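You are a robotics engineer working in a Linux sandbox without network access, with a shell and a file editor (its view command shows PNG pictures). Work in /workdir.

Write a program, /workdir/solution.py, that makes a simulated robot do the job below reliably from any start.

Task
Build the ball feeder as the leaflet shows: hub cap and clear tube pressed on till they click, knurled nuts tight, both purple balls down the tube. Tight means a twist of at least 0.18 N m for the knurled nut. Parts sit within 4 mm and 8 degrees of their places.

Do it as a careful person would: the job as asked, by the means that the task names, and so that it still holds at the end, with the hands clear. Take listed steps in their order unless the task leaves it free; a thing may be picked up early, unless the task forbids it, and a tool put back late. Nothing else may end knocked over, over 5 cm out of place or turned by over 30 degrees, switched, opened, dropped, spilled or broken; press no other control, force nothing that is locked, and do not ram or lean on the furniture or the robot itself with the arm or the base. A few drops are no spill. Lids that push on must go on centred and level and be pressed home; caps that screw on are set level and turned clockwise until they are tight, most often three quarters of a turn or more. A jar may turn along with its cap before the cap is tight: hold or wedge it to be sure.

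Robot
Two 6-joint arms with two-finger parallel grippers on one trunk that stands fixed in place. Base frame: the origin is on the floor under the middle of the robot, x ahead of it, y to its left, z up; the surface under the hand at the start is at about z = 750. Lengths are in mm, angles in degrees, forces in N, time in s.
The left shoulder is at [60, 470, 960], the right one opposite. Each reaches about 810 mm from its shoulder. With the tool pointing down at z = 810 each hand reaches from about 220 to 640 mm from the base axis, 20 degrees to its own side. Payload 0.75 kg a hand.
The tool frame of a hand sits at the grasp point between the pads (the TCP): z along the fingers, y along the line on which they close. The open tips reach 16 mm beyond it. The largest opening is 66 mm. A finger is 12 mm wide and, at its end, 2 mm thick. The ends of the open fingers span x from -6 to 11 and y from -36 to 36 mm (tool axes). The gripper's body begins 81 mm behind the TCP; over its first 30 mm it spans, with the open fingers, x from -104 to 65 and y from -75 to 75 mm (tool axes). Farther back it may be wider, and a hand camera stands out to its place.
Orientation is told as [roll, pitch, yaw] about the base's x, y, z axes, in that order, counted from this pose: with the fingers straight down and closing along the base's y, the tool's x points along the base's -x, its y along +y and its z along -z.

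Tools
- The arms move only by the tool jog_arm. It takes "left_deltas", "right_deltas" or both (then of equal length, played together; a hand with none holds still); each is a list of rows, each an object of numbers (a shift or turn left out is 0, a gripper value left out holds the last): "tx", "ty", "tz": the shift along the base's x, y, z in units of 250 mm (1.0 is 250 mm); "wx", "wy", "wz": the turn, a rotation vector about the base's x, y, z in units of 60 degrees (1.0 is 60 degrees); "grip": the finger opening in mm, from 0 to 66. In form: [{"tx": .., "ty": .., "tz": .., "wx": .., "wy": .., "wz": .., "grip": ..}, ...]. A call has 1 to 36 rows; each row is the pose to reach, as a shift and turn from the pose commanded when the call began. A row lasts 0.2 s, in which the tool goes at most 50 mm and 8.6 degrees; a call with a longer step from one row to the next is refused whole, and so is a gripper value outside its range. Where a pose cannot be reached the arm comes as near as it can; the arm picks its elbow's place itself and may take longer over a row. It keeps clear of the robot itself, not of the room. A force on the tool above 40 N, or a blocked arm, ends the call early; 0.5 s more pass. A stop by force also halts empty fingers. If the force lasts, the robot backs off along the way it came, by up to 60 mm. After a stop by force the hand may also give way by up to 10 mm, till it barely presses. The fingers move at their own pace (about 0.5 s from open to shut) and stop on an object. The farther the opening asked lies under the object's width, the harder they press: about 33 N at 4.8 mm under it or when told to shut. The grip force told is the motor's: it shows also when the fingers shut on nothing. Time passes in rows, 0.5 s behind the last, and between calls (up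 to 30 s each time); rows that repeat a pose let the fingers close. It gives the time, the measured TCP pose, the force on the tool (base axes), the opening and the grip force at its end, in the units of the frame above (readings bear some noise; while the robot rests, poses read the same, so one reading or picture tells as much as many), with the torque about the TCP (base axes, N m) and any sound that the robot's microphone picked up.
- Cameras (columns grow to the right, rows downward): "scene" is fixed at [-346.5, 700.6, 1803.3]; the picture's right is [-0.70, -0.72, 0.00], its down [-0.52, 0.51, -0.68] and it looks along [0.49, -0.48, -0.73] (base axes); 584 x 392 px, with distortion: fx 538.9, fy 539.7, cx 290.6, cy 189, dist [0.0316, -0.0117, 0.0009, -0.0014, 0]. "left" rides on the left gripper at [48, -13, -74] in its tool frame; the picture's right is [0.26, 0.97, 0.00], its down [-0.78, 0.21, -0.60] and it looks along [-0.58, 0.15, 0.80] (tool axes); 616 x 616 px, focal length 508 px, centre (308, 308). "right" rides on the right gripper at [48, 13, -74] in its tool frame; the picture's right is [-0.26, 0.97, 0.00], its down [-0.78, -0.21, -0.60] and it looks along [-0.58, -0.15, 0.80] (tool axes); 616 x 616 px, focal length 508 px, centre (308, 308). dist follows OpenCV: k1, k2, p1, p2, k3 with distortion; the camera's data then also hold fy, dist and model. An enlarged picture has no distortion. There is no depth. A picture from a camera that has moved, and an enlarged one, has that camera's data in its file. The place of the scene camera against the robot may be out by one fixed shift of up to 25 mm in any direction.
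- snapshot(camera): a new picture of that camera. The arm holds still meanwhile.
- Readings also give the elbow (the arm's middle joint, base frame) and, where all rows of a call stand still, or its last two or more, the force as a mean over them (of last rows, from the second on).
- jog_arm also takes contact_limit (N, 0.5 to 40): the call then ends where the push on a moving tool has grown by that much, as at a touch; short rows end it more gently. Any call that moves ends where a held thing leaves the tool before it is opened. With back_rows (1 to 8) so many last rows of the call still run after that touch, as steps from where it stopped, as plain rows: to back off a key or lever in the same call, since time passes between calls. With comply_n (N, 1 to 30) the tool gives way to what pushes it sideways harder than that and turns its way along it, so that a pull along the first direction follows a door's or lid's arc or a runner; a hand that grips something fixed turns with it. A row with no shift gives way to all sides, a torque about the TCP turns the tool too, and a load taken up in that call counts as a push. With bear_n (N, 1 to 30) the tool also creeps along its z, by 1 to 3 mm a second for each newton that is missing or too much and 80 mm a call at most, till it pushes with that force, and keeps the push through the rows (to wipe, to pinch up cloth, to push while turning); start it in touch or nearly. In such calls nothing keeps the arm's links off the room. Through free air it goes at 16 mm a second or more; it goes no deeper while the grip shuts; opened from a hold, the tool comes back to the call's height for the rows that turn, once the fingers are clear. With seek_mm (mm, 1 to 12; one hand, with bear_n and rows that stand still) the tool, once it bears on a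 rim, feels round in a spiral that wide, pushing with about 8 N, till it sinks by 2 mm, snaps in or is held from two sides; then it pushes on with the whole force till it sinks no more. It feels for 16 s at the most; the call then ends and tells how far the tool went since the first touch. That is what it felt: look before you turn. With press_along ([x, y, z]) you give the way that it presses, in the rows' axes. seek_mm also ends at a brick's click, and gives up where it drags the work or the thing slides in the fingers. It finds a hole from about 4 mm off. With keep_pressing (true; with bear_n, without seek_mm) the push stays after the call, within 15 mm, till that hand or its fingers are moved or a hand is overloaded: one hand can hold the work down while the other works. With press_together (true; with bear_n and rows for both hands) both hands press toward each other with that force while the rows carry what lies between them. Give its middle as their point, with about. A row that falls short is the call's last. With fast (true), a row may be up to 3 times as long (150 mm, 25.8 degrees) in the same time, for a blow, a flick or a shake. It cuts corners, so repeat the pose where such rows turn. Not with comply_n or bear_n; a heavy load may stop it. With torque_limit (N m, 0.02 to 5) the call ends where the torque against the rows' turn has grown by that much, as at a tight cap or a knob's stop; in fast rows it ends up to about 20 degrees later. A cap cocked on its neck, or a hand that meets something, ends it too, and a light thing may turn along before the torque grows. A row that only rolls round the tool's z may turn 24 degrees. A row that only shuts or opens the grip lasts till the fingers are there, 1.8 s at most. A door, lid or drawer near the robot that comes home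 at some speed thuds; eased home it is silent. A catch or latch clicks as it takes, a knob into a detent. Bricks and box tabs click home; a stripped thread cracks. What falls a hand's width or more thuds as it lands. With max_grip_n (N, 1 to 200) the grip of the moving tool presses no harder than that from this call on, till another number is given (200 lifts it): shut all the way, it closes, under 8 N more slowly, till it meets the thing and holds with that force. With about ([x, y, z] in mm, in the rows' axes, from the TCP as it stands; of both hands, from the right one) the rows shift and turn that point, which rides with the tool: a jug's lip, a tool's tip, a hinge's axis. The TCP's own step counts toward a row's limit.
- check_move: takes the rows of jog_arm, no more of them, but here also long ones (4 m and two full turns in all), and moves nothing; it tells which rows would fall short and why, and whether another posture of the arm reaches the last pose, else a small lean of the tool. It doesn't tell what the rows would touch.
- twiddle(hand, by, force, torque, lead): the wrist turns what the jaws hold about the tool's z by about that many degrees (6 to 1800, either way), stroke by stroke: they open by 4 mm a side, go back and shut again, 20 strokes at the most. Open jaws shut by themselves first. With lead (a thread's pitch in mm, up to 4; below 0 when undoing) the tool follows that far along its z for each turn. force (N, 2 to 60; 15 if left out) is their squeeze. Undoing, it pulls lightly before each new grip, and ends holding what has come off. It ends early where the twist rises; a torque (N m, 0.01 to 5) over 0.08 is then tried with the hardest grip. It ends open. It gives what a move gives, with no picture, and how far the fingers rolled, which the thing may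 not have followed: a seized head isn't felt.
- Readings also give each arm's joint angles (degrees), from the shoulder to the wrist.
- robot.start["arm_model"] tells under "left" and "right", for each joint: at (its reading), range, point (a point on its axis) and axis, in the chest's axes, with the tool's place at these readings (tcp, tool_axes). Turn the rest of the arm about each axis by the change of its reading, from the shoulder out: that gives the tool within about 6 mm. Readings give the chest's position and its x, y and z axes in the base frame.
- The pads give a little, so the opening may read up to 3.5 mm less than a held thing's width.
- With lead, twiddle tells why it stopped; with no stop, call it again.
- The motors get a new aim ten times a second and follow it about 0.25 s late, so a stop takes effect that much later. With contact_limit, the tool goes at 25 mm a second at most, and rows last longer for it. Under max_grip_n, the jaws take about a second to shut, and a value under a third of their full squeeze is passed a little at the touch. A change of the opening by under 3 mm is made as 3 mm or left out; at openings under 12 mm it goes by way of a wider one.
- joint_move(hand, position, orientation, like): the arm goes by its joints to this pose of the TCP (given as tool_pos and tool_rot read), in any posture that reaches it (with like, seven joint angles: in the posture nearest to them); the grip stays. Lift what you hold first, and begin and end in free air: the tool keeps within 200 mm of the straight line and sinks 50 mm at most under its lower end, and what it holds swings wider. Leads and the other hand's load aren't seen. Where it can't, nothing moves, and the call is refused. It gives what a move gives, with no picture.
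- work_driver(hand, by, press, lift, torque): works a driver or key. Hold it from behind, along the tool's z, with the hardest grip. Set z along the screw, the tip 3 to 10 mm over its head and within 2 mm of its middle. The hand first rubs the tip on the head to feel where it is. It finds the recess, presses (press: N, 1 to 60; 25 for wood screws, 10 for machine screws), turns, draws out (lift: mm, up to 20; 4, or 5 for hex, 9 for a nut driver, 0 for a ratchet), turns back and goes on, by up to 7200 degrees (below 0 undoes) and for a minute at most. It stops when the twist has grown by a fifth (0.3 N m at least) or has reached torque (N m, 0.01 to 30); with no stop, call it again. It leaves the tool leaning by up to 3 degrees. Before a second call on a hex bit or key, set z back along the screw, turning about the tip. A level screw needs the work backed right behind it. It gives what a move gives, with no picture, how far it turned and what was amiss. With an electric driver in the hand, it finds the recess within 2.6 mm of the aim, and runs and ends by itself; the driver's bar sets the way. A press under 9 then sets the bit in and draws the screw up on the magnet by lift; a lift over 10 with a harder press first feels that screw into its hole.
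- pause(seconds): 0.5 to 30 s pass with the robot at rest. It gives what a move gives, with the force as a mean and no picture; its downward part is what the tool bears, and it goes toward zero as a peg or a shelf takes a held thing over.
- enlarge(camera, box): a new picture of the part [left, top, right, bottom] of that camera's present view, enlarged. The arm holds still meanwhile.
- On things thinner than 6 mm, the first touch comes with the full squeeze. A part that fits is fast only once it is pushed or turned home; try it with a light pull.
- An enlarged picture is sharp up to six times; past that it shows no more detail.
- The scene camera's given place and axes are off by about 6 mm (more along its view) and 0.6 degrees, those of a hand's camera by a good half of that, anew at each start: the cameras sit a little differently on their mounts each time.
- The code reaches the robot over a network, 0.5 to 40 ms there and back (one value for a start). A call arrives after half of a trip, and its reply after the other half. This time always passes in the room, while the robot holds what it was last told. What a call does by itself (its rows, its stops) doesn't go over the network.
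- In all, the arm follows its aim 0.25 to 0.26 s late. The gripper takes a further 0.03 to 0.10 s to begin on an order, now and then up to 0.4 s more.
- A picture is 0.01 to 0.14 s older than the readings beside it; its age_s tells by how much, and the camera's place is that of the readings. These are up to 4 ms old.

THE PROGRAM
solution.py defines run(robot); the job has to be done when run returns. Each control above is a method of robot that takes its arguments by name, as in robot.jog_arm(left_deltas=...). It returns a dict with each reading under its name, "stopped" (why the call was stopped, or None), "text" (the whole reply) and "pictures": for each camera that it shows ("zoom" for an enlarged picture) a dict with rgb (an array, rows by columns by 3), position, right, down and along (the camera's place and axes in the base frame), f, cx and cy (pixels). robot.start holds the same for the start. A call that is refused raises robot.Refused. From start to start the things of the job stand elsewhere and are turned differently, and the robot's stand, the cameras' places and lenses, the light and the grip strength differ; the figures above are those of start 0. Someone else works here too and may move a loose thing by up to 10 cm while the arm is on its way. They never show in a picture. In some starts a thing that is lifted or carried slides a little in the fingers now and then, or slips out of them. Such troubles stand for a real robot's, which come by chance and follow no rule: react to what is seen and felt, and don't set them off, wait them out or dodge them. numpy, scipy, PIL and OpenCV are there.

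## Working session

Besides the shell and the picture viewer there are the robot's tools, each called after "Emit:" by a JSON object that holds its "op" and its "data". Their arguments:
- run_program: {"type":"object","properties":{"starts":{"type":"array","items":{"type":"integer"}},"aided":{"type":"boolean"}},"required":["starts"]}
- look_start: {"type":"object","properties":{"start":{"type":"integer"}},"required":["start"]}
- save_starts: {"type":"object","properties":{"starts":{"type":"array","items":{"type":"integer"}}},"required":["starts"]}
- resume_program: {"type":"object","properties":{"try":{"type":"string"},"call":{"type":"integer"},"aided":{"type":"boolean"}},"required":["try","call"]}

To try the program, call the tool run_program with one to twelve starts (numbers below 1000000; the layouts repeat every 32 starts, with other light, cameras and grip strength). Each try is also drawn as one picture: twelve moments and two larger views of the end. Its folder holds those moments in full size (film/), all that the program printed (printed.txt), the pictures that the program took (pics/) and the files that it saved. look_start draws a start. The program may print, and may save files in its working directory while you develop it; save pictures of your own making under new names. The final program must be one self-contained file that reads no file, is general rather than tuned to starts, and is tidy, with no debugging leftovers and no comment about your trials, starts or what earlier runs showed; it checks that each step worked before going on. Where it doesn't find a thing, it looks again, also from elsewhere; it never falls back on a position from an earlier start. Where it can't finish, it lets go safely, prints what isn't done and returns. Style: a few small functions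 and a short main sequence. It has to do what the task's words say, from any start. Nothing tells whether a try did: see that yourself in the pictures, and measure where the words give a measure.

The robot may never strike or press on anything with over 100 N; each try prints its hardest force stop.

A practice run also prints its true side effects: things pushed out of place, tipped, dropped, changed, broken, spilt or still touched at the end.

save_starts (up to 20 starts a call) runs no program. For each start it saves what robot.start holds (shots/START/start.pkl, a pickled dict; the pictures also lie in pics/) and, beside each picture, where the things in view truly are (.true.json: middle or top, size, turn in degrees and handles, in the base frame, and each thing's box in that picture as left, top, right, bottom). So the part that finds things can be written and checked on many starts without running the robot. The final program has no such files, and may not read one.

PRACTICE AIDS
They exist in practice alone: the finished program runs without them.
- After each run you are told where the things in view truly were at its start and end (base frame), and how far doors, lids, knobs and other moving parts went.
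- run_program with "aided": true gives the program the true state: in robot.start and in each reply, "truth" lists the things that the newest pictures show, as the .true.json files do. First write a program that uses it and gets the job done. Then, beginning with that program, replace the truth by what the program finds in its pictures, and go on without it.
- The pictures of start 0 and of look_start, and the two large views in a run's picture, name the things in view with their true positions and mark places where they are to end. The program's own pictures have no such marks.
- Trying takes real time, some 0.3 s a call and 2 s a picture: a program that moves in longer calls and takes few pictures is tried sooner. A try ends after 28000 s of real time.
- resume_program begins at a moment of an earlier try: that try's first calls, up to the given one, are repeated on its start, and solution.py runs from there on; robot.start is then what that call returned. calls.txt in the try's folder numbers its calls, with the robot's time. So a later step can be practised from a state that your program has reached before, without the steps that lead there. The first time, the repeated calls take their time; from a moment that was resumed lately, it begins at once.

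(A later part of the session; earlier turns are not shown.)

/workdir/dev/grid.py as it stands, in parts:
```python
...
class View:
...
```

Emit:
{"op": "run_program", "data": {"starts": [0,1,2,3]}}

```text
start 0: the program ran to its end; ended at 31 s after 30 calls; force stops 0; side effects: none; picture: runs/005_start0/film.png
truly, at the start (base frame, mm): servo middle [247.0, 243.0, 795.0], turned 115.0 degrees; ball chute middle [246.0, 1.0, 771.0], turned 82.0 degrees; shelf plate middle [425.0, -160.0, 767.0], turned -90.0 degrees; pocket wheel middle [386.0, 371.0, 772.0], turned 42.0 degrees; tube bridge middle [340.0, -287.0, 771.0], turned -9.0 degrees; purple ball middle [252.0, 109.0, 766.0], turned -154.0 degrees; purple ball middle [226.0, 319.0, 766.0], turned -16.0 degrees; knurled nut middle [258.0, -81.0, 764.0], turned 32.0 degrees; knurled nut middle [371.0, -153.0, 764.0], turned -88.0 degrees; hub cap middle [358.0, -48.0, 764.0], turned -9.0 degrees; clear tube middle [321.0, 200.0, 770.0], turned 77.0 degrees; feeder base middle [390.0, 60.0, 807.0], turned -90.0 degrees; green work board middle [340.0, 60.0, 757.0], turned -90.0 degrees; ball feeder leaflet middle [572.0, 30.0, 883.0], turned -90.0 degrees; craft stick middle [495.0, -350.0, 751.0], turned -78.0 degrees; green ball middle [539.0, -437.0, 769.0], turned 90.0 degrees
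truly, at the end (base frame, mm): servo middle [247.0, 243.0, 795.0], turned 115.0 degrees; ball chute middle [246.0, 1.0, 771.0], turned 82.0 degrees; shelf plate middle [425.0, -160.0, 767.0], turned -90.0 degrees; pocket wheel middle [386.0, 371.0, 772.0], turned 42.0 degrees; tube bridge middle [340.0, -287.0, 771.0], turned -9.0 degrees; purple ball middle [252.0, 109.0, 766.0], turned -154.0 degrees; purple ball middle [226.0, 319.0, 766.0], turned -16.0 degrees; knurled nut middle [258.0, -81.0, 764.0], turned 32.0 degrees; knurled nut middle [371.0, -153.0, 764.0], turned -88.0 degrees; hub cap middle [358.0, -48.0, 764.0], turned -9.0 degrees; clear tube middle [321.0, 200.0, 770.0], turned 77.0 degrees; feeder base middle [390.0, 60.0, 807.0], turned -90.0 degrees; green work board middle [340.0, 60.0, 757.0], turned -90.0 degrees; ball feeder leaflet middle [572.0, 30.0, 883.0], turned -90.0 degrees; craft stick middle [495.0, -350.0, 751.0], turned -78.0 degrees; carrying handle middle [627.0, 392.0, 793.0], turned to 0.0 degrees (shut 0.0, open 90.0)
truly, parts that move: carrying handle turns from 0 (shut) to 90 (open) degrees: 0 at the start, 0 to 0 on the way, 0 at the end
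0.] cmd [8. 0. 0.] got [4.8 2.2 1.4] rot [-0.1  0.   0. ] F [-2.8, 3.3, -0.9] 6.0 2.3
[-2. -0. -0.] cmd [6. 0. 0.] got [4.8 2.1 1.4] rot [-0.1  0.   0. ] F [-1.0, 0.8, 0.1] 6.7 1.2
[-2. -0. -0.] cmd [4. 0. 0.] got [4.1 1.5 1.3] rot [-0.1  0.   0. ] F [0.7, -0.2, 0.1] 7.5 1.1
[-2. -0. -0.] cmd [2. 0. 0.] got [2.  0.6 0.8] rot [ 0.1  0.1 -0.1] F [2.5, -1.8, 0.7] 8.2 1.3
[-2. -0. -0.] cmd [0. 0. 0.] got [ 0.7  0.4 -0.1] rot [ 0.2  0.1 -0. ] F [0.8, -1.6, -0.3] 8.9 1.4
[0. 0. 2.] cmd [0. 0. 2.] got [ 0.5  0.3 -0.1] rot [ 0.2  0.1 -0. ] F [0.7, -1.4, -0.2] 9.7 1.2
[0. 0. 2.] cmd [0. 0. 4.] got [0.3 0.5 0. ] rot [ 0.3  0.2 -0. ] F [2.0, -2.1, -0.2] 10.4 1.0
[0. 0. 2.] cmd [0. 0. 6.] got [-0.5  1.5  0.4] rot [ 0.5  0.4 -0. ] F [0.9, -1.5, -1.9] 11.1 2.1
[0. 0. 2.] cmd [0. 0. 8.] got [-1.4  2.5  0.3] rot [ 0.8  0.6 -0. ] F [0.5, 0.7, -2.0] 11.8 1.1
[-0. -0. -2.] cmd [0. 0. 6.] got [-1.3  2.4  0.5] rot [ 0.8  0.6 -0. ] F [0.2, -1.3, 0.4] 12.6 0.9
[-0. -0. -2.] cmd [0. 0. 4.] got [-0.7  1.8  0.7] rot [ 0.6  0.5 -0. ] F [1.1, -1.7, 0.2] 13.3 0.8
[-0. -0. -2.] cmd [0. 0. 2.] got [-0.2  0.8  0.7] rot [ 0.3  0.3 -0. ] F [1.8, -2.3, 0.7] 14.0 1.0
[-0. -0. -2.] cmd [0. 0. 0.] got [-0.1  0.4 -0.3] rot [ 0.1  0.1 -0.1] F [1.7, -2.1, 1.5] 14.7 1.3
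[0. 0. 0.] cmd [0. 0. 0.] got [-2.1  3.  -5.9] rot [ 0.7  0.6 -0. ] F [0.5, -0.7, 0.0] 17.9 5.2
[ 5. -5.  5.] cmd [ 5. -5.  5.] got [ 2.3 -2.7  5.9] rot [0. 0. 0.] F [-2.5, 2.4, -0.3] 18.6 2.0
[0. 0. 0.] cmd [ 5. -5.  5.] got [ 3.4 -3.8  2.5] rot [ 0.3  0.2 -0. ] F [-0.3, -0.8, -0.4] 21.7 4.6
[-5.  5. -5.] cmd [0. 0. 0.] got [-0.3  0.9 -6.6] rot [ 0.8  0.6 -0. ] F [4.1, -4.1, -0.3] 22.4 1.0
[0. 0. 0.] cmd [0. 0. 0.] got [-1.1  2.2 -2.7] rot [ 0.4  0.3 -0. ] F [0.5, 0.4, -0.2] 25.6 3.7
[ 2.5 -2.5  2.5] cmd [ 2.5 -2.5  2.5] got [0.2 0.8 0.5] rot [ 0.2  0.1 -0. ] F [-0.6, 3.0, -1.2] 26.3 1.7
[-0.2 -0.8 -0.5] cmd [ 2.3 -3.3  2. ] got [0.2 0.7 0.9] rot [ 0.2  0.1 -0. ] F [-2.2, 1.6, 0.1] 27.0 0.9
[-0.2 -0.7 -0.9] cmd [ 2.1 -4.   1.1] got [0.4 0.  1.4] rot [ 0.1 -0.  -0. ] F [-2.1, 2.6, -0.7] 27.7 1.0
[-0.4  0.  -1.4] cmd [ 1.7 -4.  -0.3] got [ 0.2 -0.3  1.4] rot [ 0.1 -0.  -0. ] F [-0.6, 2.5, 0.8] 28.4 0.9
[-0.2  0.3 -1.4] cmd [ 1.5 -3.7 -1.7] got [ 0.6 -0.9  1.1] rot [0. 0. 0.] F [0.1, 1.7, -0.2] 29.2 1.0
[-0.6  0.9 -1.1] cmd [ 0.9 -2.8 -2.8] got [ 1.2 -1.8  1. ] rot [-0.2 -0.2  0. ] F [1.1, 0.3, 2.0] 29.9 0.8
[-1.2  1.8 -1. ] cmd [-0.3 -1.  -3.8] got [-0.2  0.3 -2.9] rot [-0.  -0.1 -0. ] F [0.8, -1.7, 0.8] 30.6 1.0
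47.694703102111816

start 1: the program ran to its end; ended at 31 s after 30 calls; force stops 0; side effects: none; picture: runs/005_start1/film.png
truly, at the start (base frame, mm): servo middle [330.0, -59.0, 795.0], turned -156.0 degrees; ball chute middle [396.0, 142.0, 771.0], turned -2.0 degrees; shelf plate middle [475.0, -310.0, 767.0], turned -90.0 degrees; pocket wheel middle [439.0, 265.0, 770.0], turned -115.0 degrees; tube bridge middle [402.0, -310.0, 774.0], turned -90.0 degrees; purple ball middle [322.0, 200.0, 774.0], turned 165.0 degrees; purple ball middle [439.0, 133.0, 766.0], turned -112.0 degrees; knurled nut middle [270.0, -154.0, 764.0], turned -154.0 degrees; knurled nut middle [308.0, -205.0, 764.0], turned -169.0 degrees; hub cap middle [324.0, -13.0, 764.0], turned -156.0 degrees; clear tube middle [274.0, -287.0, 770.0], turned 67.0 degrees; green work board middle [390.0, -90.0, 757.0], turned -90.0 degrees; feeder base middle [440.0, -90.0, 807.0], turned -90.0 degrees; ball feeder leaflet middle [622.0, -120.0, 883.0], turned -90.0 degrees; craft stick middle [545.0, -500.0, 751.0], turned -78.0 degrees; green ball middle [589.0, -587.0, 769.0], turned 90.0 degrees
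truly, at the end (base frame, mm): servo middle [330.0, -59.0, 795.0], turned -156.0 degrees; ball chute middle [396.0, 142.0, 771.0], turned -2.0 degrees; shelf plate middle [475.0, -310.0, 767.0], turned -90.0 degrees; pocket wheel middle [439.0, 265.0, 770.0], turned -115.0 degrees; tube bridge middle [402.0, -310.0, 774.0], turned -90.0 degrees; purple ball middle [322.0, 200.0, 774.0], turned 165.0 degrees; purple ball middle [439.0, 133.0, 766.0], turned -112.0 degrees; knurled nut middle [270.0, -154.0, 764.0], turned -154.0 degrees; knurled nut middle [308.0, -205.0, 764.0], turned -169.0 degrees; hub cap middle [324.0, -13.0, 764.0], turned -156.0 degrees; clear tube middle [274.0, -287.0, 770.0], turned 67.0 degrees; green work board middle [390.0, -90.0, 757.0], turned -90.0 degrees; feeder base middle [440.0, -90.0, 807.0], turned -90.0 degrees; craft stick middle [545.0, -500.0, 751.0], turned -78.0 degrees; green ball middle [589.0, -587.0, 769.0], turned 90.0 degrees; carrying handle middle [677.0, 242.0, 793.0], turned to 0.0 degrees (shut 0.0, open 90.0)
truly, parts that move: carrying handle turns from 0 (shut) to 90 (open) degrees: 0 at the start, 0 to 0 on the way, 0 at the end; space key slides from 0 (shut) to 2 (open) mm: -0 at the start, -0 to -0 on the way, -0 at the end
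[8. 0. 0.] got [4.3 2.2 0.4] rot [0.1 0.2 0.1] F [-1.3, 1.4, -1.9] 6.1 2.0
[-2. -0. -0.] cmd [6. 0. 0.] got [4.3 2.  0.5] rot [0.  0.1 0.1] F [-0.1, -0.1, -0.4] 6.8 1.0
[-2. -0. -0.] cmd [4. 0. 0.] got [2.4 0.5 0.4] rot [0.  0.1 0. ] F [1.8, -2.9, 0.1] 7.6 1.1
[-2. -0. -0.] cmd [2. 0. 0.] got [2.  0.4 0.3] rot [0.  0.1 0.1] F [2.5, -3.3, 0.1] 8.4 1.4
[-2. -0. -0.] cmd [0. 0. 0.] got [ 0.2  0.2 -1. ] rot [ 0.1  0.2 -0. ] F [3.2, -3.3, -0.5] 9.2 1.3
[0. 0. 2.] cmd [0. 0. 2.] got [-0.7  0.6 -1.5] rot [ 0.3  0.3 -0. ] F [2.3, -2.8, -1.2] 9.9 1.1
[0. 0. 2.] cmd [0. 0. 4.] got [-1.1  1.5 -0.1] rot [ 0.4  0.4 -0. ] F [1.8, -2.7, -1.3] 10.7 1.2
[0. 0. 2.] cmd [0. 0. 6.] got [-1.8  2.1  0.6] rot [0.5 0.5 0.1] F [1.0, -1.3, -2.4] 11.4 1.8
[0. 0. 2.] cmd [0. 0. 8.] got [-2.2  2.8  1.4] rot [0.6 0.6 0.1] F [0.0, -0.5, -2.5] 12.1 1.0
[-0. -0. -2.] cmd [0. 0. 6.] got [-2.1  2.7  1.7] rot [0.6 0.5 0.1] F [1.9, -1.3, -1.3] 12.9 1.0
[-0. -0. -2.] cmd [0. 0. 4.] got [-1.4  2.   1.9] rot [ 0.4  0.4 -0. ] F [1.0, -1.5, -0.7] 13.6 1.0
[-0. -0. -2.] cmd [0. 0. 2.] got [-0.9  0.9  2. ] rot [ 0.1  0.2 -0. ] F [1.9, -1.7, -0.3] 14.4 1.3
[-0. -0. -2.] cmd [0. 0. 0.] got [-0.3  0.1  1.9] rot [-0.1 -0.1  0. ] F [2.7, -1.6, 0.3] 15.1 1.5
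[0. 0. 0.] cmd [0. 0. 0.] got [-1.5  1.4  2.2] rot [-0.1 -0.1  0. ] F [1.0, -0.6, -0.3] 18.2 5.6
[ 5. -5.  5.] cmd [ 5. -5.  5.] got [ 1.4 -2.   9.8] rot [-0.4 -0.3  0. ] F [-3.3, 3.8, 0.3] 19.0 1.9
[0. 0. 0.] cmd [ 5. -5.  5.] got [ 3.3 -3.7  5.1] rot [0.  0.1 0. ] F [0.5, -2.1, -1.2] 22.1 4.1
[-5.  5. -5.] cmd [0. 0. 0.] got [-0.2  0.7 -1.2] rot [ 0.3  0.3 -0. ] F [2.6, -4.5, 0.4] 22.9 1.1
[0. 0. 0.] cmd [0. 0. 0.] got [-1.2  0.9  1.5] rot [-0.1 -0.1  0. ] F [-0.5, 0.2, -0.5] 26.0 4.0
[ 2.5 -2.5  2.5] cmd [ 2.5 -2.5  2.5] got [-0.7 -0.2  5.1] rot [-0.1 -0.1  0. ] F [-1.4, 2.6, -1.2] 26.8 1.6
[ 0.7  0.2 -5.1] cmd [ 3.2 -2.3 -2.6] got [ 0.4 -1.4  5.2] rot [-0.5 -0.4  0. ] F [-1.1, 0.6, 0.8] 27.5 1.0
[-0.4  1.4 -5.2] cmd [ 2.8 -0.9 -7.8] got [ 2.  -1.8  2.4] rot [-0.9 -0.7  0. ] F [0.3, 0.1, 2.5] 28.2 1.1
[-2.   1.8 -2.4] cmd [  0.8   0.9 -10.2] got [ 0.   0.5 -3. ] rot [-0.6 -0.4  0. ] F [1.2, -1.4, 1.1] 29.0 1.1
[ 0.  -0.5  3. ] cmd [ 0.8  0.4 -7.2] got [-0.3  1.  -3.2] rot [-0.5 -0.4  0. ] F [-1.4, 0.6, 0.3] 29.7 1.1
[ 0.3 -1.   3.2] cmd [ 1.1 -0.6 -4. ] got [-1.4  2.7 -3.4] rot [-0.1  0.   0. ] F [-1.9, 1.9, -1.7] 30.5 0.8
[ 1.4 -2.7  3.4] cmd [ 2.5 -3.3 -0.6] got [ 0.8 -0.6  4. ] rot [-0.4 -0.3  0. ] F [-3.3, 2.3, -1.2] 31.2 1.1
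49.18814492225647

start 2: the program ran to its end; ended at 31 s after 30 calls; force stops 0; side effects: none; picture: runs/005_start2/film.png
truly, at the start (base frame, mm): servo middle [424.0, 223.0, 795.0], turned 153.0 degrees; ball chute middle [321.0, 216.0, 771.0], turned 81.0 degrees; shelf plate middle [475.0, -160.0, 767.0], turned -90.0 degrees; pocket wheel middle [431.0, 377.0, 772.0], turned 58.0 degrees; tube bridge middle [359.0, -279.0, 771.0], turned -81.0 degrees; purple ball middle [344.0, 2.0, 766.0], turned -166.0 degrees; knurled nut middle [320.0, 101.0, 764.0], turned 124.0 degrees; knurled nut middle [293.0, -166.0, 764.0], turned 144.0 degrees; hub cap middle [318.0, -108.0, 764.0], turned -128.0 degrees; clear tube middle [408.0, -126.0, 770.0], turned 3.0 degrees; green work board middle [390.0, 60.0, 757.0], turned -90.0 degrees; feeder base middle [440.0, 60.0, 807.0], turned -90.0 degrees; ball feeder leaflet middle [622.0, 30.0, 883.0], turned -90.0 degrees; craft stick middle [545.0, -350.0, 751.0], turned -78.0 degrees; ball dish middle [595.0, -450.0, 768.0], turned -90.0 degrees; blue ball middle [608.0, -445.0, 769.0], turned 90.0 degrees
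truly, at the end (base frame, mm): servo middle [424.0, 223.0, 795.0], turned 153.0 degrees; ball chute middle [321.0, 216.0, 771.0], turned 81.0 degrees; shelf plate middle [475.0, -160.0, 767.0], turned -90.0 degrees; pocket wheel middle [431.0, 377.0, 772.0], turned 58.0 degrees; tube bridge middle [359.0, -279.0, 771.0], turned -81.0 degrees; purple ball middle [285.0, 329.0, 766.0], turned -26.0 degrees; purple ball middle [344.0, 2.0, 766.0], turned -166.0 degrees; knurled nut middle [320.0, 101.0, 764.0], turned 124.0 degrees; knurled nut middle [293.0, -166.0, 764.0], turned 144.0 degrees; hub cap middle [318.0, -108.0, 764.0], turned -128.0 degrees; clear tube middle [408.0, -126.0, 770.0], turned 3.0 degrees; green work board middle [390.0, 60.0, 757.0], turned -90.0 degrees; feeder base middle [440.0, 60.0, 807.0], turned -90.0 degrees; ball feeder leaflet middle [622.0, 30.0, 883.0], turned -90.0 degrees; craft stick middle [545.0, -350.0, 751.0], turned -78.0 degrees; ball dish middle [595.0, -450.0, 768.0], turned -90.0 degrees
. 0.] got [ 4.3  0.9 -0.1] rot [ 0.   0.1 -0. ] F [-2.0, 1.8, -1.4] 6.0 2.3
[-2. -0. -0.] cmd [6. 0. 0.] got [4.8 0.7 0.4] rot [0. 0. 0.] F [-1.0, 2.0, -0.8] 6.8 0.9
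[-2. -0. -0.] cmd [4. 0. 0.] got [4.8 0.7 0.4] rot [0. 0. 0.] F [1.0, -0.7, 0.3] 7.5 1.1
[-2. -0. -0.] cmd [2. 0. 0.] got [ 3.4  1.2 -0.7] rot [0.2 0.2 0.1] F [1.9, -3.3, 0.8] 8.2 1.1
[-2. -0. -0.] cmd [0. 0. 0.] got [ 1.   0.4 -1.9] rot [ 0.3  0.3 -0. ] F [2.9, -3.1, 0.2] 9.0 1.4
[0. 0. 2.] cmd [0. 0. 2.] got [ 1.   0.5 -1.8] rot [ 0.3  0.3 -0. ] F [1.4, -2.8, -0.7] 9.7 1.1
[0. 0. 2.] cmd [0. 0. 4.] got [ 0.3  1.4 -1.7] rot [ 0.5  0.5 -0. ] F [1.6, -1.2, -2.0] 10.4 0.9
[0. 0. 2.] cmd [0. 0. 6.] got [-0.6  2.3 -1.6] rot [ 0.8  0.7 -0. ] F [0.0, 0.2, -2.5] 11.2 1.8
[0. 0. 2.] cmd [0. 0. 8.] got [-0.9  2.7 -1.2] rot [ 0.9  0.7 -0. ] F [0.3, -1.4, -2.5] 11.9 1.1
[-0. -0. -2.] cmd [0. 0. 6.] got [-0.9  2.5 -0.7] rot [0.9 0.7 0.1] F [1.6, -0.4, -1.5] 12.6 1.0
[-0. -0. -2.] cmd [0. 0. 4.] got [-0.6  2.1 -0.6] rot [ 0.7  0.6 -0. ] F [1.1, -0.6, -0.7] 13.4 0.9
[-0. -0. -2.] cmd [0. 0. 2.] got [ 0.4  1.2 -0.5] rot [ 0.4  0.4 -0. ] F [3.0, -3.0, 0.0] 14.1 1.3
[-0. -0. -2.] cmd [0. 0. 0.] got [ 0.5  0.8 -1.6] rot [ 0.3  0.2 -0. ] F [2.6, -2.8, -0.1] 14.8 1.3
[0. 0. 0.] cmd [0. 0. 0.] got [-1.   1.1 -1.1] rot [ 0.2  0.1 -0. ] F [-0.2, 0.1, -0.1] 18.0 5.7
[ 5. -5.  5.] cmd [ 5. -5.  5.] got [ 2.8 -3.3  7.4] rot [-0.2 -0.2  0. ] F [-3.0, 3.0, -0.8] 18.7 1.7
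[0. 0. 0.] cmd [ 5. -5.  5.] got [ 4.1 -3.9  3.4] rot [ 0.2  0.2 -0. ] F [0.5, -1.0, -0.6] 21.8 4.4
[-5.  5. -5.] cmd [0. 0. 0.] got [ 0.5  0.7 -4.3] rot [ 0.6  0.5 -0. ] F [4.2, -4.3, -0.3] 22.6 0.9
[0. 0. 0.] cmd [0. 0. 0.] got [-0.1  1.5 -0.4] rot [ 0.1  0.1 -0. ] F [1.1, -0.6, -0.2] 25.7 3.4
[ 2.5 -2.5  2.5] cmd [ 2.5 -2.5  2.5] got [0.9 0.1 3.7] rot [-0.1 -0.1  0. ] F [-2.2, 3.6, -1.1] 26.4 1.7
[-0.9 -0.1 -3.7] cmd [ 1.6 -2.6 -1.2] got [ 1.3 -0.8  3.9] rot [-0.3 -0.2  0. ] F [-1.1, 0.7, 0.3] 27.2 0.8
[-1.3  0.8 -3.9] cmd [ 0.3 -1.8 -5.1] got [ 1.5 -1.2  1.1] rot [-0.6 -0.4  0. ] F [-0.1, -0.6, 2.2] 27.9 0.9
[-1.5  1.2 -1.1] cmd [-1.2 -0.6 -6.2] got [ 0.1  0.1 -2. ] rot [-0.3 -0.2  0. ] F [1.6, -1.4, 0.3] 28.6 0.9
[-0.1 -0.1  2. ] cmd [-1.3 -0.7 -4.2] got [-0.2  0.  -2.1] rot [-0.3 -0.2  0. ] F [1.2, -0.4, -0.2] 29.4 1.0
[0.2 0.  2.1] cmd [-1.1 -0.7 -2.1] got [-0.9  0.6 -2.1] rot [-0.1 -0.1  0. ] F [-0.1, 0.3, -1.4] 30.1 0.8
[ 0.9 -0.6  2.1] cmd [-0.2 -1.3  0. ] got [-1.   0.8 -0.7] rot [ 0.1 -0.  -0. ] F [-0.9, 1.7, -1.1] 30.8 0.9
47.73514771461487

start 3: the program ran to its end; ended at 30 s after 30 calls; force stops 0; side effects: none; picture: runs/005_start3/film.png
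truly, at the start (base frame, mm): servo middle [510.0, 155.0, 795.0], turned -90.0 degrees; ball chute middle [336.0, 0.0, 771.0], turned -151.0 degrees; shelf plate middle [525.0, -210.0, 767.0], turned -90.0 degrees; pocket wheel middle [490.0, 308.0, 772.0], turned 151.0 degrees; tube bridge middle [438.0, -251.0, 774.0], turned 81.0 degrees; purple ball middle [455.0, 145.0, 766.0], turned -133.0 degrees; purple ball middle [319.0, 178.0, 766.0], turned -139.0 degrees; knurled nut middle [322.0, -134.0, 764.0], turned -13.0 degrees; knurled nut middle [331.0, -240.0, 764.0], turned 7.0 degrees; hub cap middle [459.0, 204.0, 764.0], turned 43.0 degrees; clear tube middle [367.0, 93.0, 770.0], turned -7.0 degrees; green work board middle [440.0, 10.0, 757.0], turned -90.0 degrees; feeder base middle [490.0, 10.0, 807.0], turned -90.0 degrees; ball feeder leaflet middle [672.0, -20.0, 883.0], turned -90.0 degrees; craft stick middle [595.0, -400.0, 751.0], turned -78.0 degrees
truly, at the end (base frame, mm): servo middle [510.0, 155.0, 795.0], turned -90.0 degrees; ball chute middle [336.0, 0.0, 771.0], turned -151.0 degrees; shelf plate middle [525.0, -210.0, 767.0], turned -90.0 degrees; pocket wheel middle [490.0, 308.0, 772.0], turned 151.0 degrees; tube bridge middle [438.0, -251.0, 774.0], turned 81.0 degrees; purple ball middle [455.0, 145.0, 766.0], turned -133.0 degrees; purple ball middle [319.0, 178.0, 766.0], turned -139.0 degrees; knurled nut middle [322.0, -134.0, 764.0], turned -13.0 degrees; knurled nut middle [331.0, -240.0, 764.0], turned 7.0 degrees; hub cap middle [459.0, 204.0, 764.0], turned 43.0 degrees; clear tube middle [367.0, 93.0, 770.0], turned -7.0 degrees; green work board middle [440.0, 10.0, 757.0], turned -90.0 degrees; feeder base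 middle [490.0, 10.0, 807.0], turned -90.0 degrees; ball feeder leaflet middle [672.0, -20.0, 883.0], turned -90.0 degrees; craft stick middle [595.0, -400.0, 751.0], turned -78.0 degrees
.2 1.1
[2. 0. 0.] cmd [8. 0. 0.] got [ 4.8  1.2 -2.9] rot [ 0.4  0.4 -0. ] F [-1.3, 1.8, -1.0] 5.9 2.2
[-2. -0. -0.] cmd [6. 0. 0.] got [ 5.2  1.1 -2.4] rot [ 0.4  0.3 -0. ] F [-1.7, 1.1, -1.2] 6.6 1.0
[-2. -0. -0.] cmd [4. 0. 0.] got [ 4.8  0.9 -2.5] rot [0.4 0.3 0.1] F [1.1, -1.0, -0.2] 7.3 0.9
[-2. -0. -0.] cmd [2. 0. 0.] got [ 2.7  0.6 -3.4] rot [0.6 0.5 0.1] F [3.3, -3.8, 0.6] 8.1 1.0
[-2. -0. -0.] cmd [0. 0. 0.] got [ 1.5  0.5 -4.5] rot [0.6 0.5 0.1] F [2.9, -4.0, 0.6] 8.8 1.1
[0. 0. 2.] cmd [0. 0. 2.] got [ 0.6  0.2 -3.7] rot [0.5 0.5 0.1] F [2.9, -3.7, -0.7] 9.5 1.2
[0. 0. 2.] cmd [0. 0. 4.] got [ 0.   0.8 -2.6] rot [0.7 0.6 0.1] F [2.6, -2.9, -1.5] 10.2 1.2
[0. 0. 2.] cmd [0. 0. 6.] got [-0.9  2.1 -1.5] rot [0.9 0.7 0.1] F [1.2, -2.2, -2.5] 10.9 1.3
[0. 0. 2.] cmd [0. 0. 8.] got [-1.7  2.8 -1.3] rot [1.1 0.9 0.1] F [0.0, -0.9, -3.0] 11.6 1.9
[-0. -0. -2.] cmd [0. 0. 6.] got [-1.4  2.5 -1.1] rot [1.  0.9 0.1] F [1.9, -2.2, -1.8] 12.3 1.0
[-0. -0. -2.] cmd [0. 0. 4.] got [-0.7  1.8 -0.8] rot [0.8 0.7 0.1] F [1.6, -1.6, -1.7] 13.1 1.0
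[-0. -0. -2.] cmd [0. 0. 2.] got [-0.2  1.  -0.9] rot [0.6 0.5 0.1] F [1.9, -2.2, 0.3] 13.8 1.0
[-0. -0. -2.] cmd [0. 0. 0.] got [ 0.5  0.3 -1.6] rot [0.3 0.3 0.1] F [2.6, -3.7, 0.5] 14.5 1.3
[0. 0. 0.] cmd [0. 0. 0.] got [-0.6  1.4 -2.2] rot [ 0.4  0.3 -0. ] F [1.0, -0.6, -0.9] 17.6 4.9
[ 5. -5.  5.] cmd [ 5. -5.  5.] got [ 2.6 -2.7  6.1] rot [0. 0. 0.] F [-2.8, 3.3, -1.2] 18.3 1.8
[0. 0. 0.] cmd [ 5. -5.  5.] got [ 4.7 -3.3  2.9] rot [ 0.4  0.3 -0. ] F [0.2, -0.9, -0.4] 21.4 4.6
[-5.  5. -5.] cmd [0. 0. 0.] got [ 1.4  0.9 -4.4] rot [0.7 0.6 0.1] F [3.4, -4.6, 0.7] 22.1 0.9
[0. 0. 0.] cmd [0. 0. 0.] got [-0.7  1.5 -1.4] rot [0.4 0.3 0.1] F [0.1, -0.3, -1.2] 25.2 3.4
[ 2.5 -2.5  2.5] cmd [ 2.5 -2.5  2.5] got [ 0.8 -0.4  2.5] rot [0.1 0.1 0.1] F [-2.2, 3.4, -1.4] 26.0 1.5
[-0.8  0.4 -2.5] cmd [ 1.7 -2.1  0. ] got [ 0.8 -0.5  2.6] rot [0.1 0.1 0.1] F [-0.5, 1.4, 0.0] 26.7 0.8
[-0.8  0.5 -2.6] cmd [ 0.9 -1.6 -2.6] got [ 2.1 -2.2  2.4] rot [-0.3 -0.3  0.1] F [1.2, -1.2, 1.8] 27.4 1.0
[-2.1  2.2 -2.4] cmd [-1.2  0.6 -5. ] got [ 0.   0.5 -2.7] rot [-0.   0.   0.1] F [2.3, -2.0, 1.0] 28.1 1.0
[ 0.  -0.5  2.7] cmd [-1.2  0.1 -2.3] got [-0.1  0.6 -2.8] rot [ 0.1 -0.   0.1] F [0.9, -1.6, -0.1] 28.8 0.9
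[ 0.1 -0.6  2.8] cmd [-1.1 -0.5  0.5] got [-1.4  1.3 -2.6] rot [0.4 0.3 0.1] F [-0.5, -0.4, -1.3] 29.5 1.1
[ 1.4 -1.3  2.6] cmd [ 0.3 -1.8  3.1] got [-1.2  0.9  0.5] rot [0.5 0.4 0.1] F [-1.3, 3.6, -1.0] 30.2 1.0
46.30500626564026
```

```bash
cd /workdir; ls -ld --time-style=full-iso runs/*; cat runs/005_start0/printed.txt
```

```text
drwxr-xr-x 4 agent agent 4096 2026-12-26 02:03:00.011079170 +0000 runs/002_start0
drwxr-xr-x 4 agent agent 4096 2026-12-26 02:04:44.883084184 +0000 runs/003_start0
drwxr-xr-x 4 agent agent 4096 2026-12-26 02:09:56.851099098 +0000 runs/004_start0
drwxr-xr-x 4 agent agent 4096 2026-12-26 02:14:04.167110921 +0000 runs/005_start0
drwxr-xr-x 4 agent agent 4096 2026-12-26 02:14:07.107111061 +0000 runs/005_start1
drwxr-xr-x 4 agent agent 4096 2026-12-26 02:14:04.171110921 +0000 runs/005_start2
drwxr-xr-x 4 agent agent 4096 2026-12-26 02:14:03.623110895 +0000 runs/005_start3
[  11.4  -23.1 -105.9] cmd [0. 0. 0.] got [1.2 2.6 5.7] rot [-0.4 -0.3 -0.1] F [-0.5, 0.6, 1.1] 1.6 2.3
[0 0 0] cmd [0. 0. 0.] got [1.2 2.3 5.1] rot [-0.4 -0.3 -0.1] F [0.3, -0.7, 2.2] 3.1 1.7
[2. 0. 0.] cmd [2. 0. 0.] got [0.9 2.8 3.4] rot [-0.2 -0.1 -0.1] F [-1.0, 2.9, -0.4] 3.8 1.0
[2. 0. 0.] cmd [4. 0. 0.] got [0.9 2.7 2. ] rot [ 0.  -0.  -0.1] F [-2.6, 2.5, -0.1] 4.5 1.2
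[2. 0. 0.] cmd [6. 0. 0.] got [2.3 2.2 0.5] rot [0. 0. 0.] F [-2.0, 3.2, -0.9] 5.3 1.1
[2. 0. 0.] cmd [8. 0. 0.] got [4.8 2.2 1.4] rot [-0.1  0.   0. ] F [-2.8, 3.3, -0.9] 6.0 2.3
[-2. -0. -0.] cmd [6. 0. 0.] got [4.8 2.1 1.4] rot [-0.1  0.   0. ] F [-1.0, 0.8, 0.1] 6.7 1.2
[-2. -0. -0.] cmd [4. 0. 0.] got [4.1 1.5 1.3] rot [-0.1  0.   0. ] F [0.7, -0.2, 0.1] 7.5 1.1
[-2. -0. -0.] cmd [2. 0. 0.] got [2.  0.6 0.8] rot [ 0.1  0.1 -0.1] F [2.5, -1.8, 0.7] 8.2 1.3
[-2. -0. -0.] cmd [0. 0. 0.] got [ 0.7  0.4 -0.1] rot [ 0.2  0.1 -0. ] F [0.8, -1.6, -0.3] 8.9 1.4
[0. 0. 2.] cmd [0. 0. 2.] got [ 0.5  0.3 -0.1] rot [ 0.2  0.1 -0. ] F [0.7, -1.4, -0.2] 9.7 1.2
[0. 0. 2.] cmd [0. 0. 4.] got [0.3 0.5 0. ] rot [ 0.3  0.2 -0. ] F [2.0, -2.1, -0.2] 10.4 1.0
[0. 0. 2.] cmd [0. 0. 6.] got [-0.5  1.5  0.4] rot [ 0.5  0.4 -0. ] F [0.9, -1.5, -1.9] 11.1 2.1
[0. 0. 2.] cmd [0. 0. 8.] got [-1.4  2.5  0.3] rot [ 0.8  0.6 -0. ] F [0.5, 0.7, -2.0] 11.8 1.1
[-0. -0. -2.] cmd [0. 0. 6.] got [-1.3  2.4  0.5] rot [ 0.8  0.6 -0. ] F [0.2, -1.3, 0.4] 12.6 0.9
[-0. -0. -2.] cmd [0. 0. 4.] got [-0.7  1.8  0.7] rot [ 0.6  0.5 -0. ] F [1.1, -1.7, 0.2] 13.3 0.8
[-0. -0. -2.] cmd [0. 0. 2.] got [-0.2  0.8  0.7] rot [ 0.3  0.3 -0. ] F [1.8, -2.3, 0.7] 14.0 1.0
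[-0. -0. -2.] cmd [0. 0. 0.] got [-0.1  0.4 -0.3] rot [ 0.1  0.1 -0.1] F [1.7, -2.1, 1.5] 14.7 1.3
[0. 0. 0.] cmd [0. 0. 0.] got [-2.1  3.  -5.9] rot [ 0.7  0.6 -0. ] F [0.5, -0.7, 0.0] 17.9 5.2
[ 5. -5.  5.] cmd [ 5. -5.  5.] got [ 2.3 -2.7  5.9] rot [0. 0. 0.] F [-2.5, 2.4, -0.3] 18.6 2.0
[0. 0. 0.] cmd [ 5. -5.  5.] got [ 3.4 -3.8  2.5] rot [ 0.3  0.2 -0. ] F [-0.3, -0.8, -0.4] 21.7 4.6
[-5.  5. -5.] cmd [0. 0. 0.] got [-0.3  0.9 -6.6] rot [ 0.8  0.6 -0. ] F [4.1, -4.1, -0.3] 22.4 1.0
[0. 0. 0.] cmd [0. 0. 0.] got [-1.1  2.2 -2.7] rot [ 0.4  0.3 -0. ] F [0.5, 0.4, -0.2] 25.6 3.7
[ 2.5 -2.5  2.5] cmd [ 2.5 -2.5  2.5] got [0.2 0.8 0.5] rot [ 0.2  0.1 -0. ] F [-0.6, 3.0, -1.2] 26.3 1.7
[-0.2 -0.8 -0.5] cmd [ 2.3 -3.3  2. ] got [0.2 0.7 0.9] rot [ 0.2  0.1 -0. ] F [-2.2, 1.6, 0.1] 27.0 0.9
[-0.2 -0.7 -0.9] cmd [ 2.1 -4.   1.1] got [0.4 0.  1.4] rot [ 0.1 -0.  -0. ] F [-2.1, 2.6, -0.7] 27.7 1.0
[-0.4  0.  -1.4] cmd [ 1.7 -4.  -0.3] got [ 0.2 -0.3  1.4] rot [ 0.1 -0.  -0. ] F [-0.6, 2.5, 0.8] 28.4 0.9
[-0.2  0.3 -1.4] cmd [ 1.5 -3.7 -1.7] got [ 0.6 -0.9  1.1] rot [0. 0. 0.] F [0.1, 1.7, -0.2] 29.2 1.0
[-0.6  0.9 -1.1] cmd [ 0.9 -2.8 -2.8] got [ 1.2 -1.8  1. ] rot [-0.2 -0.2  0. ] F [1.1, 0.3, 2.0] 29.9 0.8
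[-1.2  1.8 -1. ] cmd [-0.3 -1.  -3.8] got [-0.2  0.3 -2.9] rot [-0.  -0.1 -0. ] F [0.8, -1.7, 0.8] 30.6 1.0
47.694703102111816
```

```bash
cd /workdir; cat > dev/kin.py <<'E'
import numpy as np, pickle
from scipy.spatial.transform import Rotation as Rot
def rv(w): return Rot.from_rotvec(w).as_matrix()
def lg(R): return Rot.from_matrix(R).as_rotvec()
J6=[0,1,3,4,5,6]
class Kin:
    def __init__(s,start,side):
        m=start['arm_model'][side]; s.q0=np.radians(m['at'])[J6]; s.lim=np.radians(m['range'])[J6]
        s.pt=np.array(m['point'])[J6]+[0,0,960]; s.ax=np.array(m['axis'])[J6]; s.ax/=np.linalg.norm(s.ax,axis=1)[:,None]
        s.p0=np.array(m['tcp'])+[0,0,960]; u,_,v=np.linalg.svd(np.array(m['tool_axes']).T); s.R0=u@v
    def fk(s,q):
        R=np.eye(3); t=np.zeros(3); P=[];A=[]
        for j in range(6):
            P.append(R@s.pt[j]+t); A.append(R@s.ax[j])
            Q=rv(s.ax[j]*(q[j]-s.q0[j])); t=R@(s.pt[j]-Q@s.pt[j])+t; R=R@Q
        p=R@s.p0+t; P=np.array(P); A=np.array(A)
        return p,R@s.R0,np.r_[np.cross(A,p-P).T,A.T],P,A
    def ik(s,p,R,q):
        q=np.array(q,float)
        for i in range(10):
            a,B,J,_,_=s.fk(q); q+=np.linalg.solve(J,np.r_[p-a,lg(R@B.T)])
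        return q
E
python3 - <<'E'
import sys; sys.path.insert(0,'dev')
from kin import *; from grid import View
from scipy.optimize import least_squares
np.set_printoptions(precision=2,suppress=True,linewidth=200)
st=pickle.load(open('shots/0/start.pkl','rb'))
K={h:Kin(st,h) for h in('left','right')}
L=pickle.load(open('runs/004_start0/log.pkl','rb'))[::2]; PO=pickle.load(open('tmp/poses4.pkl','rb'))
for h in K:
    k=K[h]; print(h); p,R,J,P,A=k.fk(np.zeros(6)); print(P,A,p,R)
    D=[]
    for e,(Rt,pt) in zip(L,PO):
        if e['side']!=h: continue
        q=np.radians(e['q'])[J6]; p,R,J,P,A=k.fk(q); v=View(e['pic'])
        D.append((k.ik(e['p'],e['R'],q),e['R'].T@(v.p-e['p']),e['R'].T@v.R,Rt,pt,v))
        #print(p-e['p'],np.degrees(lg(R@e['R'].T)))
    cm=np.mean([d[1] for d in D],0); Rm=Rot.from_matrix([d[2] for d in D]).mean().as_matrix(); print('mount',cm,Rm.T.round(4).tolist())
    def grav(q):
        p,R,J,P,A=k.fk(q); pts=[(P[1]+P[2])/2,(P[2]+P[4])/2,p-R[:,2]*130]; ms=[.8,.8,.9]; first=[1,2,5]
        return np.array([sum(m*np.cross(x-P[j],[0,0,-9.81])@A[j]/1000 for x,m,f in zip(pts,ms,first) if j<=f or (f==2 and j<=2)) for j in range(6)])
    for mode in (0,1,2):
        def res(x):
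            o=[]
            for q,_,_,Rt,pt,v in D:
                p,R,*_=k.fk(q+np.radians(x[:6]+(x[18:24]*grav(q) if mode>0 else 0)+(x[24:30]*(q-k.q0) if mode>1 else 0)))
                Rc=R@Rm@rv(np.radians(x[9:12])); pc=p+R@(cm+x[6:9])
                W=rv(np.radians(x[15:18])); pc=W@(pc-k.pt[0])+k.pt[0]+x[12:15]; Rc=W@Rc
                o.append(np.r_[pc-pt,np.degrees(lg(Rc@Rt.T))*4])
            return np.r_[np.ravel(o),x/np.r_[[3]*6,[3]*3,[.4]*3,[2]*3,[.2]*3,[1]*6,[1]*6]*.5]
        r=least_squares(res,np.zeros(30)); e=r.fun[:-30].reshape(-1,6); e[:,3:]/=4
        print(mode,'rms',e.std(0),'\n',r.x.reshape(-1,6))
    print(e)
E
```

```text
left
[[  60.    470.    912.  ]
 [  60.    470.    960.  ]
 [ 119.54  470.04 1260.02]
 [ 119.54  470.02 1460.04]
 [ 119.59  470.04 1560.01]
 [ 119.59  469.97 1664.72]] [[ 0.  0. -1.]
 [-0.  1.  0.]
 [-0.  1.  0.]
 [-0. -0. -1.]
 [ 0.  1.  0.]
 [-0.  0. -1.]] [ 119.44  469.94 1759.73] [[ 1.  0. -0.]
 [-0.  1. -0.]
 [ 0.  0.  1.]]
mount [ 48.62 -12.73 -74.66] [[0.2573, 0.9663, -0.0002], [-0.7755, 0.2063, -0.5967], [-0.5766, 0.1537, 0.8025]]
0 rms [0.76 0.67 2.68 0.5  0.47 0.1 ] 
 [[ 0.27  0.39 -0.44 -0.82  1.84 -0.34]
 [-1.8   0.17 -0.95 -0.09 -0.08 -0.05]
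 [-5.37  1.04  2.12  0.01  0.31 -0.  ]
 [ 0.    0.    0.    0.    0.    0.  ]
 [ 0.    0.    0.    0.    0.    0.  ]]
1 rms [0.56 0.82 2.06 0.45 0.37 0.2 ] 
 [[ 0.33 -1.82  1.69 -0.84  2.49 -0.29]
 [-0.85  0.48 -1.26  0.15  0.    0.  ]
 [-3.7  -0.3  -2.57 -0.07  0.27 -0.  ]
 [ 0.    0.24 -0.64 -0.75  1.23  0.  ]
 [ 0.    0.    0.    0.    0.    0.  ]]
2 rms [0.71 0.75 1.16 0.25 0.21 0.14] 
 [[ 0.24  3.93 -0.06 -0.73  2.51 -0.42]
 [-1.05  0.43 -0.59 -0.08 -0.16 -0.11]
 [-3.94 -0.4   1.25  0.06  0.17 -0.  ]
 [-0.   -0.74 -0.06  0.09  2.66  0.  ]
 [-0.04  5.11  0.14 -0.    1.02 -0.03]]
[[-0.98  1.02  1.73  0.19  0.13  0.06]
 [ 1.86 -2.08  1.64 -0.53 -0.58 -0.36]
 [-0.41  0.87 -2.06  0.57  0.35  0.13]
 [ 0.39 -0.09  1.55 -0.15 -0.05 -0.08]
 [-0.19  0.32 -0.18  0.07 -0.08  0.14]
 [-0.03 -0.04  0.85 -0.09 -0.1   0.17]
 [-0.13  0.43 -0.14  0.   -0.06  0.07]
 [-0.38 -0.5  -0.66 -0.09 -0.03 -0.03]
 [-0.36 -0.03 -1.04  0.16  0.07 -0.08]
 [ 0.43 -0.02 -0.15 -0.04  0.07  0.02]
 [-0.59  0.09 -1.14  0.16  0.11 -0.  ]
 [ 0.63  0.05 -0.48  0.01  0.01 -0.01]]
right
[[  60.   -470.    911.9 ]
 [  60.   -470.    960.  ]
 [ 119.54 -469.96 1260.05]
 [ 119.53 -469.99 1459.99]
 [ 119.52 -470.02 1560.04]
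 [ 119.48 -470.   1664.85]] [[ 0.  0.  1.]
 [ 0.  1.  0.]
 [ 0.  1. -0.]
 [-0. -0.  1.]
 [ 0.  1.  0.]
 [-0. -0.  1.]] [ 119.37 -470.08 1759.86] [[ 1. -0. -0.]
 [ 0.  1. -0.]
 [ 0.  0.  1.]]
mount [ 48.7   12.72 -74.18] [[-0.2547, 0.967, -0.0001], [-0.7761, -0.2045, -0.5966], [-0.577, -0.1518, 0.8025]]
0 rms [0.15 0.21 0.19 0.04 0.06 0.05] 
 [[-1.   -0.53  0.43  3.56  0.16 -2.32]
 [-3.51 -2.14  3.89 -0.21 -0.07 -0.08]
 [-7.01 -2.95 -0.02  0.22  0.26 -0.  ]
 [ 0.    0.    0.    0.    0.    0.  ]
 [ 0.    0.    0.    0.    0.    0.  ]]
1 rms [0.15 0.22 0.17 0.04 0.04 0.05] 
 [[-0.99 -0.64  0.41  3.55  0.18 -2.31]
 [-3.49 -2.12  3.75 -0.21 -0.08 -0.09]
 [-6.88 -2.88 -0.36  0.23  0.28 -0.  ]
 [-0.    0.01  0.01  0.01 -0.12 -0.  ]
 [ 0.    0.    0.    0.    0.    0.  ]]
2 rms [0.13 0.23 0.16 0.04 0.04 0.05] 
 [[-0.98 -0.89  0.4   3.54  0.17 -2.29]
 [-3.45 -2.11  3.76 -0.18 -0.08 -0.09]
 [-6.81 -2.87 -0.53  0.23  0.27 -0.  ]
 [ 0.    0.05  0.01  0.17 -0.33 -0.  ]
 [ 0.02 -0.17  0.02  0.1  -0.07  0.02]]
[[-0.12  0.04 -0.04 -0.03  0.01 -0.07]
 [ 0.01  0.11 -0.22 -0.02  0.    0.12]
 [ 0.19  0.44  0.23 -0.09 -0.04  0.03]
 [ 0.09 -0.49 -0.18  0.04  0.01  0.01]
 [-0.03  0.15 -0.23 -0.02  0.    0.01]
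 [-0.15 -0.11  0.08  0.    0.06 -0.01]
 [ 0.09  0.23 -0.02  0.01  0.01  0.02]
 [-0.13 -0.07  0.31  0.01 -0.12 -0.01]
 [ 0.09 -0.02  0.03  0.05  0.04  0.03]
 [ 0.05 -0.28  0.09  0.02 -0.01 -0.05]
 [ 0.04  0.13 -0.02  0.   -0.01  0.02]
 [ 0.29  0.05  0.   -0.03 -0.01 -0.04]]
```

```bash
cd /workdir; cat > dev/kfit.py <<'E'
import sys; sys.path.insert(0,'dev')
from kin import *; from grid import View
from scipy.optimize import least_squares
np.set_printoptions(precision=2,suppress=True,linewidth=200)
st=pickle.load(open('shots/0/start.pkl','rb'))
K={h:Kin(st,h) for h in('left','right')}
L=pickle.load(open('runs/004_start0/log.pkl','rb'))[::2]; PO=pickle.load(open('tmp/poses4.pkl','rb'))
for h in K:
    k=K[h]; D=[]
    for e,(Rt,pt) in zip(L,PO):
        if e['side']!=h: continue
        q=np.radians(e['q'])[J6]; p,R,J,P,A=k.fk(q); v=View(e['pic'])
        D.append((k.ik(e['p'],e['R'],q),e['R'].T@(v.p-e['p']),e['R'].T@v.R,Rt,pt+[5,0,0],v))
    cm=np.mean([d[1] for d in D],0); Rm=Rot.from_matrix([d[2] for d in D]).mean().as_matrix()
    def grav(q):
        p,R,J,P,A=k.fk(q); pts=[(P[1]+P[2])/2,(P[2]+P[4])/2,p-R[:,2]*130]; ms=[.8,.8,.9]; first=[1,2,5]
        return np.array([sum(m*np.cross(x-P[j],[0,0,-9.81])@A[j]/1000 for x,m,f in zip(pts,ms,first) if j<=f or (f==2 and j<=2)) for j in range(6)])
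    def res(x):
        o=[]
        for q,_,_,Rt,pt,v in D:
            p,R,*_=k.fk(q+np.radians(x[:6]))
            Rc=R@Rm@rv(np.radians(x[9:12])); pc=p+R@(cm+x[6:9])+x[12:15]
            o.append(np.r_[pc-pt,np.degrees(lg(Rc@Rt.T))*4])
        return np.r_[np.ravel(o),x/np.r_[[3]*6,[3]*3,[.4]*3,[2]*3]*.2]
    r=least_squares(res,np.zeros(15),loss='cauchy',f_scale=.4); e=r.fun[:-15].reshape(-1,6); e[:,3:]/=4
    print(h,r.x)
    for d,ee in zip(D,e):
        p,R,J,_,_=k.fk(d[0]); J[:3]+=np.cross(J[3:].T,R@cm).T
        print(ee,'dq',np.degrees(np.linalg.solve(J,-np.r_[ee[:3],np.radians(ee[3:])])),'g',grav(d[0]),np.degrees(d[0]).round())
E
python3 dev/kfit.py
```

```text
left [ 0.18 -0.08  0.08 -0.65  1.76 -0.51 -1.75  0.16 -2.   -0.04 -0.18 -0.11  1.38 -0.84  0.03]
[ 0.12  0.04 -0.1  -0.04 -0.    0.02] dq [ 0.02  0.01 -0.03 -0.02  0.06  0.01] g [ 0.    7.84  3.79 -0.   -0.    0.  ] [55. 29. 68.  0. 83. 41.]
[ 2.92 -2.7  11.02 -1.91 -1.66 -0.28] dq [ 0.02 -3.01  8.6  -0.21 -3.06 -0.29] g [ 0.    9.45  3.6  -0.1  -0.13  0.  ] [ 49.  57.  20.  10. 115.  37.]
[-0.14 -0.06  0.25  0.   -0.04  0.01] dq [-0.02  0.03  0.    0.03 -0.01 -0.04] g [ 0.    8.81  3.7   0.04 -0.12  0.  ] [ 53.  43.  50.  -4.  98. -27.]
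[ 0.21  0.15 -0.06 -0.02 -0.02 -0.01] dq [ 0.04 -0.01 -0.   -0.04  0.02  0.09] g [ 0.    5.73  3.5  -0.15  0.14 -0.  ] [ 39.  10. 111.  25.  43. -57.]
[-0.08  0.29 -0.4  -0.   -0.1  -0.04] dq [-0.02  0.04 -0.16  0.12  0.13 -0.09] g [ 0.    7.73  3.61  0.26 -0.03 -0.  ] [ 72.  30.  80. -28.  71.  91.]
[-0.07 -0.21 -0.05  0.1  -0.02  0.2 ] dq [-0.16 -0.04  0.02  0.44  0.07 -0.68] g [ 0.    1.47  3.2  -0.07  0.22 -0.  ] [ 43. -27. 157.  17.  28. -30.]
[-0.18 -0.09 -0.1   0.04  0.02  0.05] dq [-0.02 -0.02 -0.   -0.02 -0.02 -0.06] g [ 0.    5.4   3.07  0.02 -0.21  0.  ] [ 53.  10. 110.  -2.  79.  -6.]
[-0.06  0.09 -0.29  0.02 -0.08 -0.  ] dq [-0.04 -0.02 -0.04  0.1   0.03 -0.12] g [ 0.    4.31  2.91  0.16 -0.09 -0.  ] [ 75.   2. 128. -24.  57. 114.]
[-0.04 -0.04  0.24 -0.03  0.   -0.05] dq [-0.01  0.02  0.01 -0.01 -0.04  0.05] g [ 0.    6.37  3.08 -0.05 -0.21  0.  ] [ 15.  20. 101.   5.  79.  13.]
[ 0.14 -0.04  0.52 -0.03  0.07  0.07] dq [ 0.05  0.06  0.08 -0.35 -0.14  0.32] g [ 0.    2.89  2.78  0.09  0.13 -0.  ] [ 31. -10. 148. -33.  24.  59.]
[-0.02 -0.03  0.02 -0.01  0.03  0.01] dq [ 0.01 -0.01  0.01 -0.03 -0.02  0.01] g [ 0.    7.    3.23 -0.07 -0.19  0.  ] [42. 26. 91.  8. 82. 20.]
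[ 0.08  0.04  0.1  -0.01 -0.03 -0.03] dq [0.01 0.02 0.   0.01 0.   0.03] g [ 0.    4.64  2.98 -0.11  0.04 -0.  ] [ 33.   4. 126.  19.  44. -70.]
right [-1.04 -0.65  0.47  3.77  0.2  -2.42 -3.51 -1.99  3.66 -0.17  0.06  0.02 -1.63 -3.12 -0.69]
[-0.4  -0.05  0.42 -0.05  0.   -0.01] dq [-0.04  0.06 -0.02  0.06 -0.06 -0.09] g [ 0.    7.84  3.8  -0.1   0.16  0.  ] [ 52.  29.  80.  13.  56. -34.]
[-0.33  0.05 -0.04 -0.04  0.06  0.25] dq [-0.04 -0.05  0.08 -0.03 -0.11  0.2 ] g [ 0.    9.72  3.72 -0.03  0.02  0.  ] [ 57.  61.  15.   3. 103. -13.]
[ 0.13  0.42 -0.39 -0.13  0.07  0.03] dq [-0.   -0.36  0.58 -0.01 -0.36  0.05] g [ 0.    9.47  3.62  0.03 -0.2  -0.  ] [ 71.  57.  33.  -3. 110. -10.]
[ 0.37 -0.92 -0.75 -0.08 -0.05  0.  ] dq [ 0.1  -0.03 -0.15 -0.08  0.11  0.22] g [ 0.    5.54  2.93 -0.06  0.23  0.  ] [ 64.  13. 123.  26.  18. -39.]
[ 0.02  0.02 -1.16 -0.01 -0.09  0.03] dq [-0.02 -0.09 -0.08  0.11  0.17 -0.07] g [0.   7.72 3.57 0.11 0.02 0.  ] [ 77.  30.  82. -12.  65.  72.]
[ 0.02 -0.44  0.08 -0.02  0.01 -0.03] dq [ 0.04  0.05 -0.07  0.01 -0.    0.  ] g [ 0.    6.65  3.17 -0.02  0.19  0.  ] [ 54.  22. 107.   5.  33. -10.]
[ 0.26 -0.13 -0.21 -0.02 -0.1  -0.04] dq [ 0.01 -0.02 -0.02  0.33  0.04 -0.31] g [0.   5.12 2.84 0.07 0.17 0.  ] [ 54.  10. 127. -28.  22.  48.]
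[-0.43  0.1   1.37  0.21 -0.29 -0.02] dq [-0.04  0.33 -0.25  0.01  0.29 -0.02] g [ 0.    8.92  3.63 -0.08 -0.19 -0.  ] [ 38.  46.  47.   7. 105.  24.]
[-0.02 -0.1  -0.02  0.06 -0.09  0.02] dq [-0.01  0.05 -0.08  0.09  0.12 -0.08] g [0.   5.48 3.31 0.11 0.13 0.  ] [ 53.   9. 116. -18.  42.  49.]
[-0.55  0.02  0.43  0.01  0.02 -0.14] dq [-0.03  0.08 -0.01 -0.07 -0.1  -0.12] g [ 0.    5.52  3.3   0.12 -0.16 -0.  ] [ 44.   9. 106. -13.  79. -42.]
[ 0.23  0.07  1.09 -0.08 -0.21 -0.01] dq [-0.05  0.22  0.03  0.07  0.02 -0.11] g [ 0.    3.85  2.76 -0.22 -0.14  0.  ] [  -5.   -1.  135.   37.   55. -119.]
[ 0.11  0.21  0.01  0.02 -0.13 -0.08] dq [-0.05  0.02 -0.    0.14  0.08 -0.23] g [0.   3.36 3.17 0.04 0.09 0.  ] [ 41.  -9. 136.  -7.  45.  30.]
```

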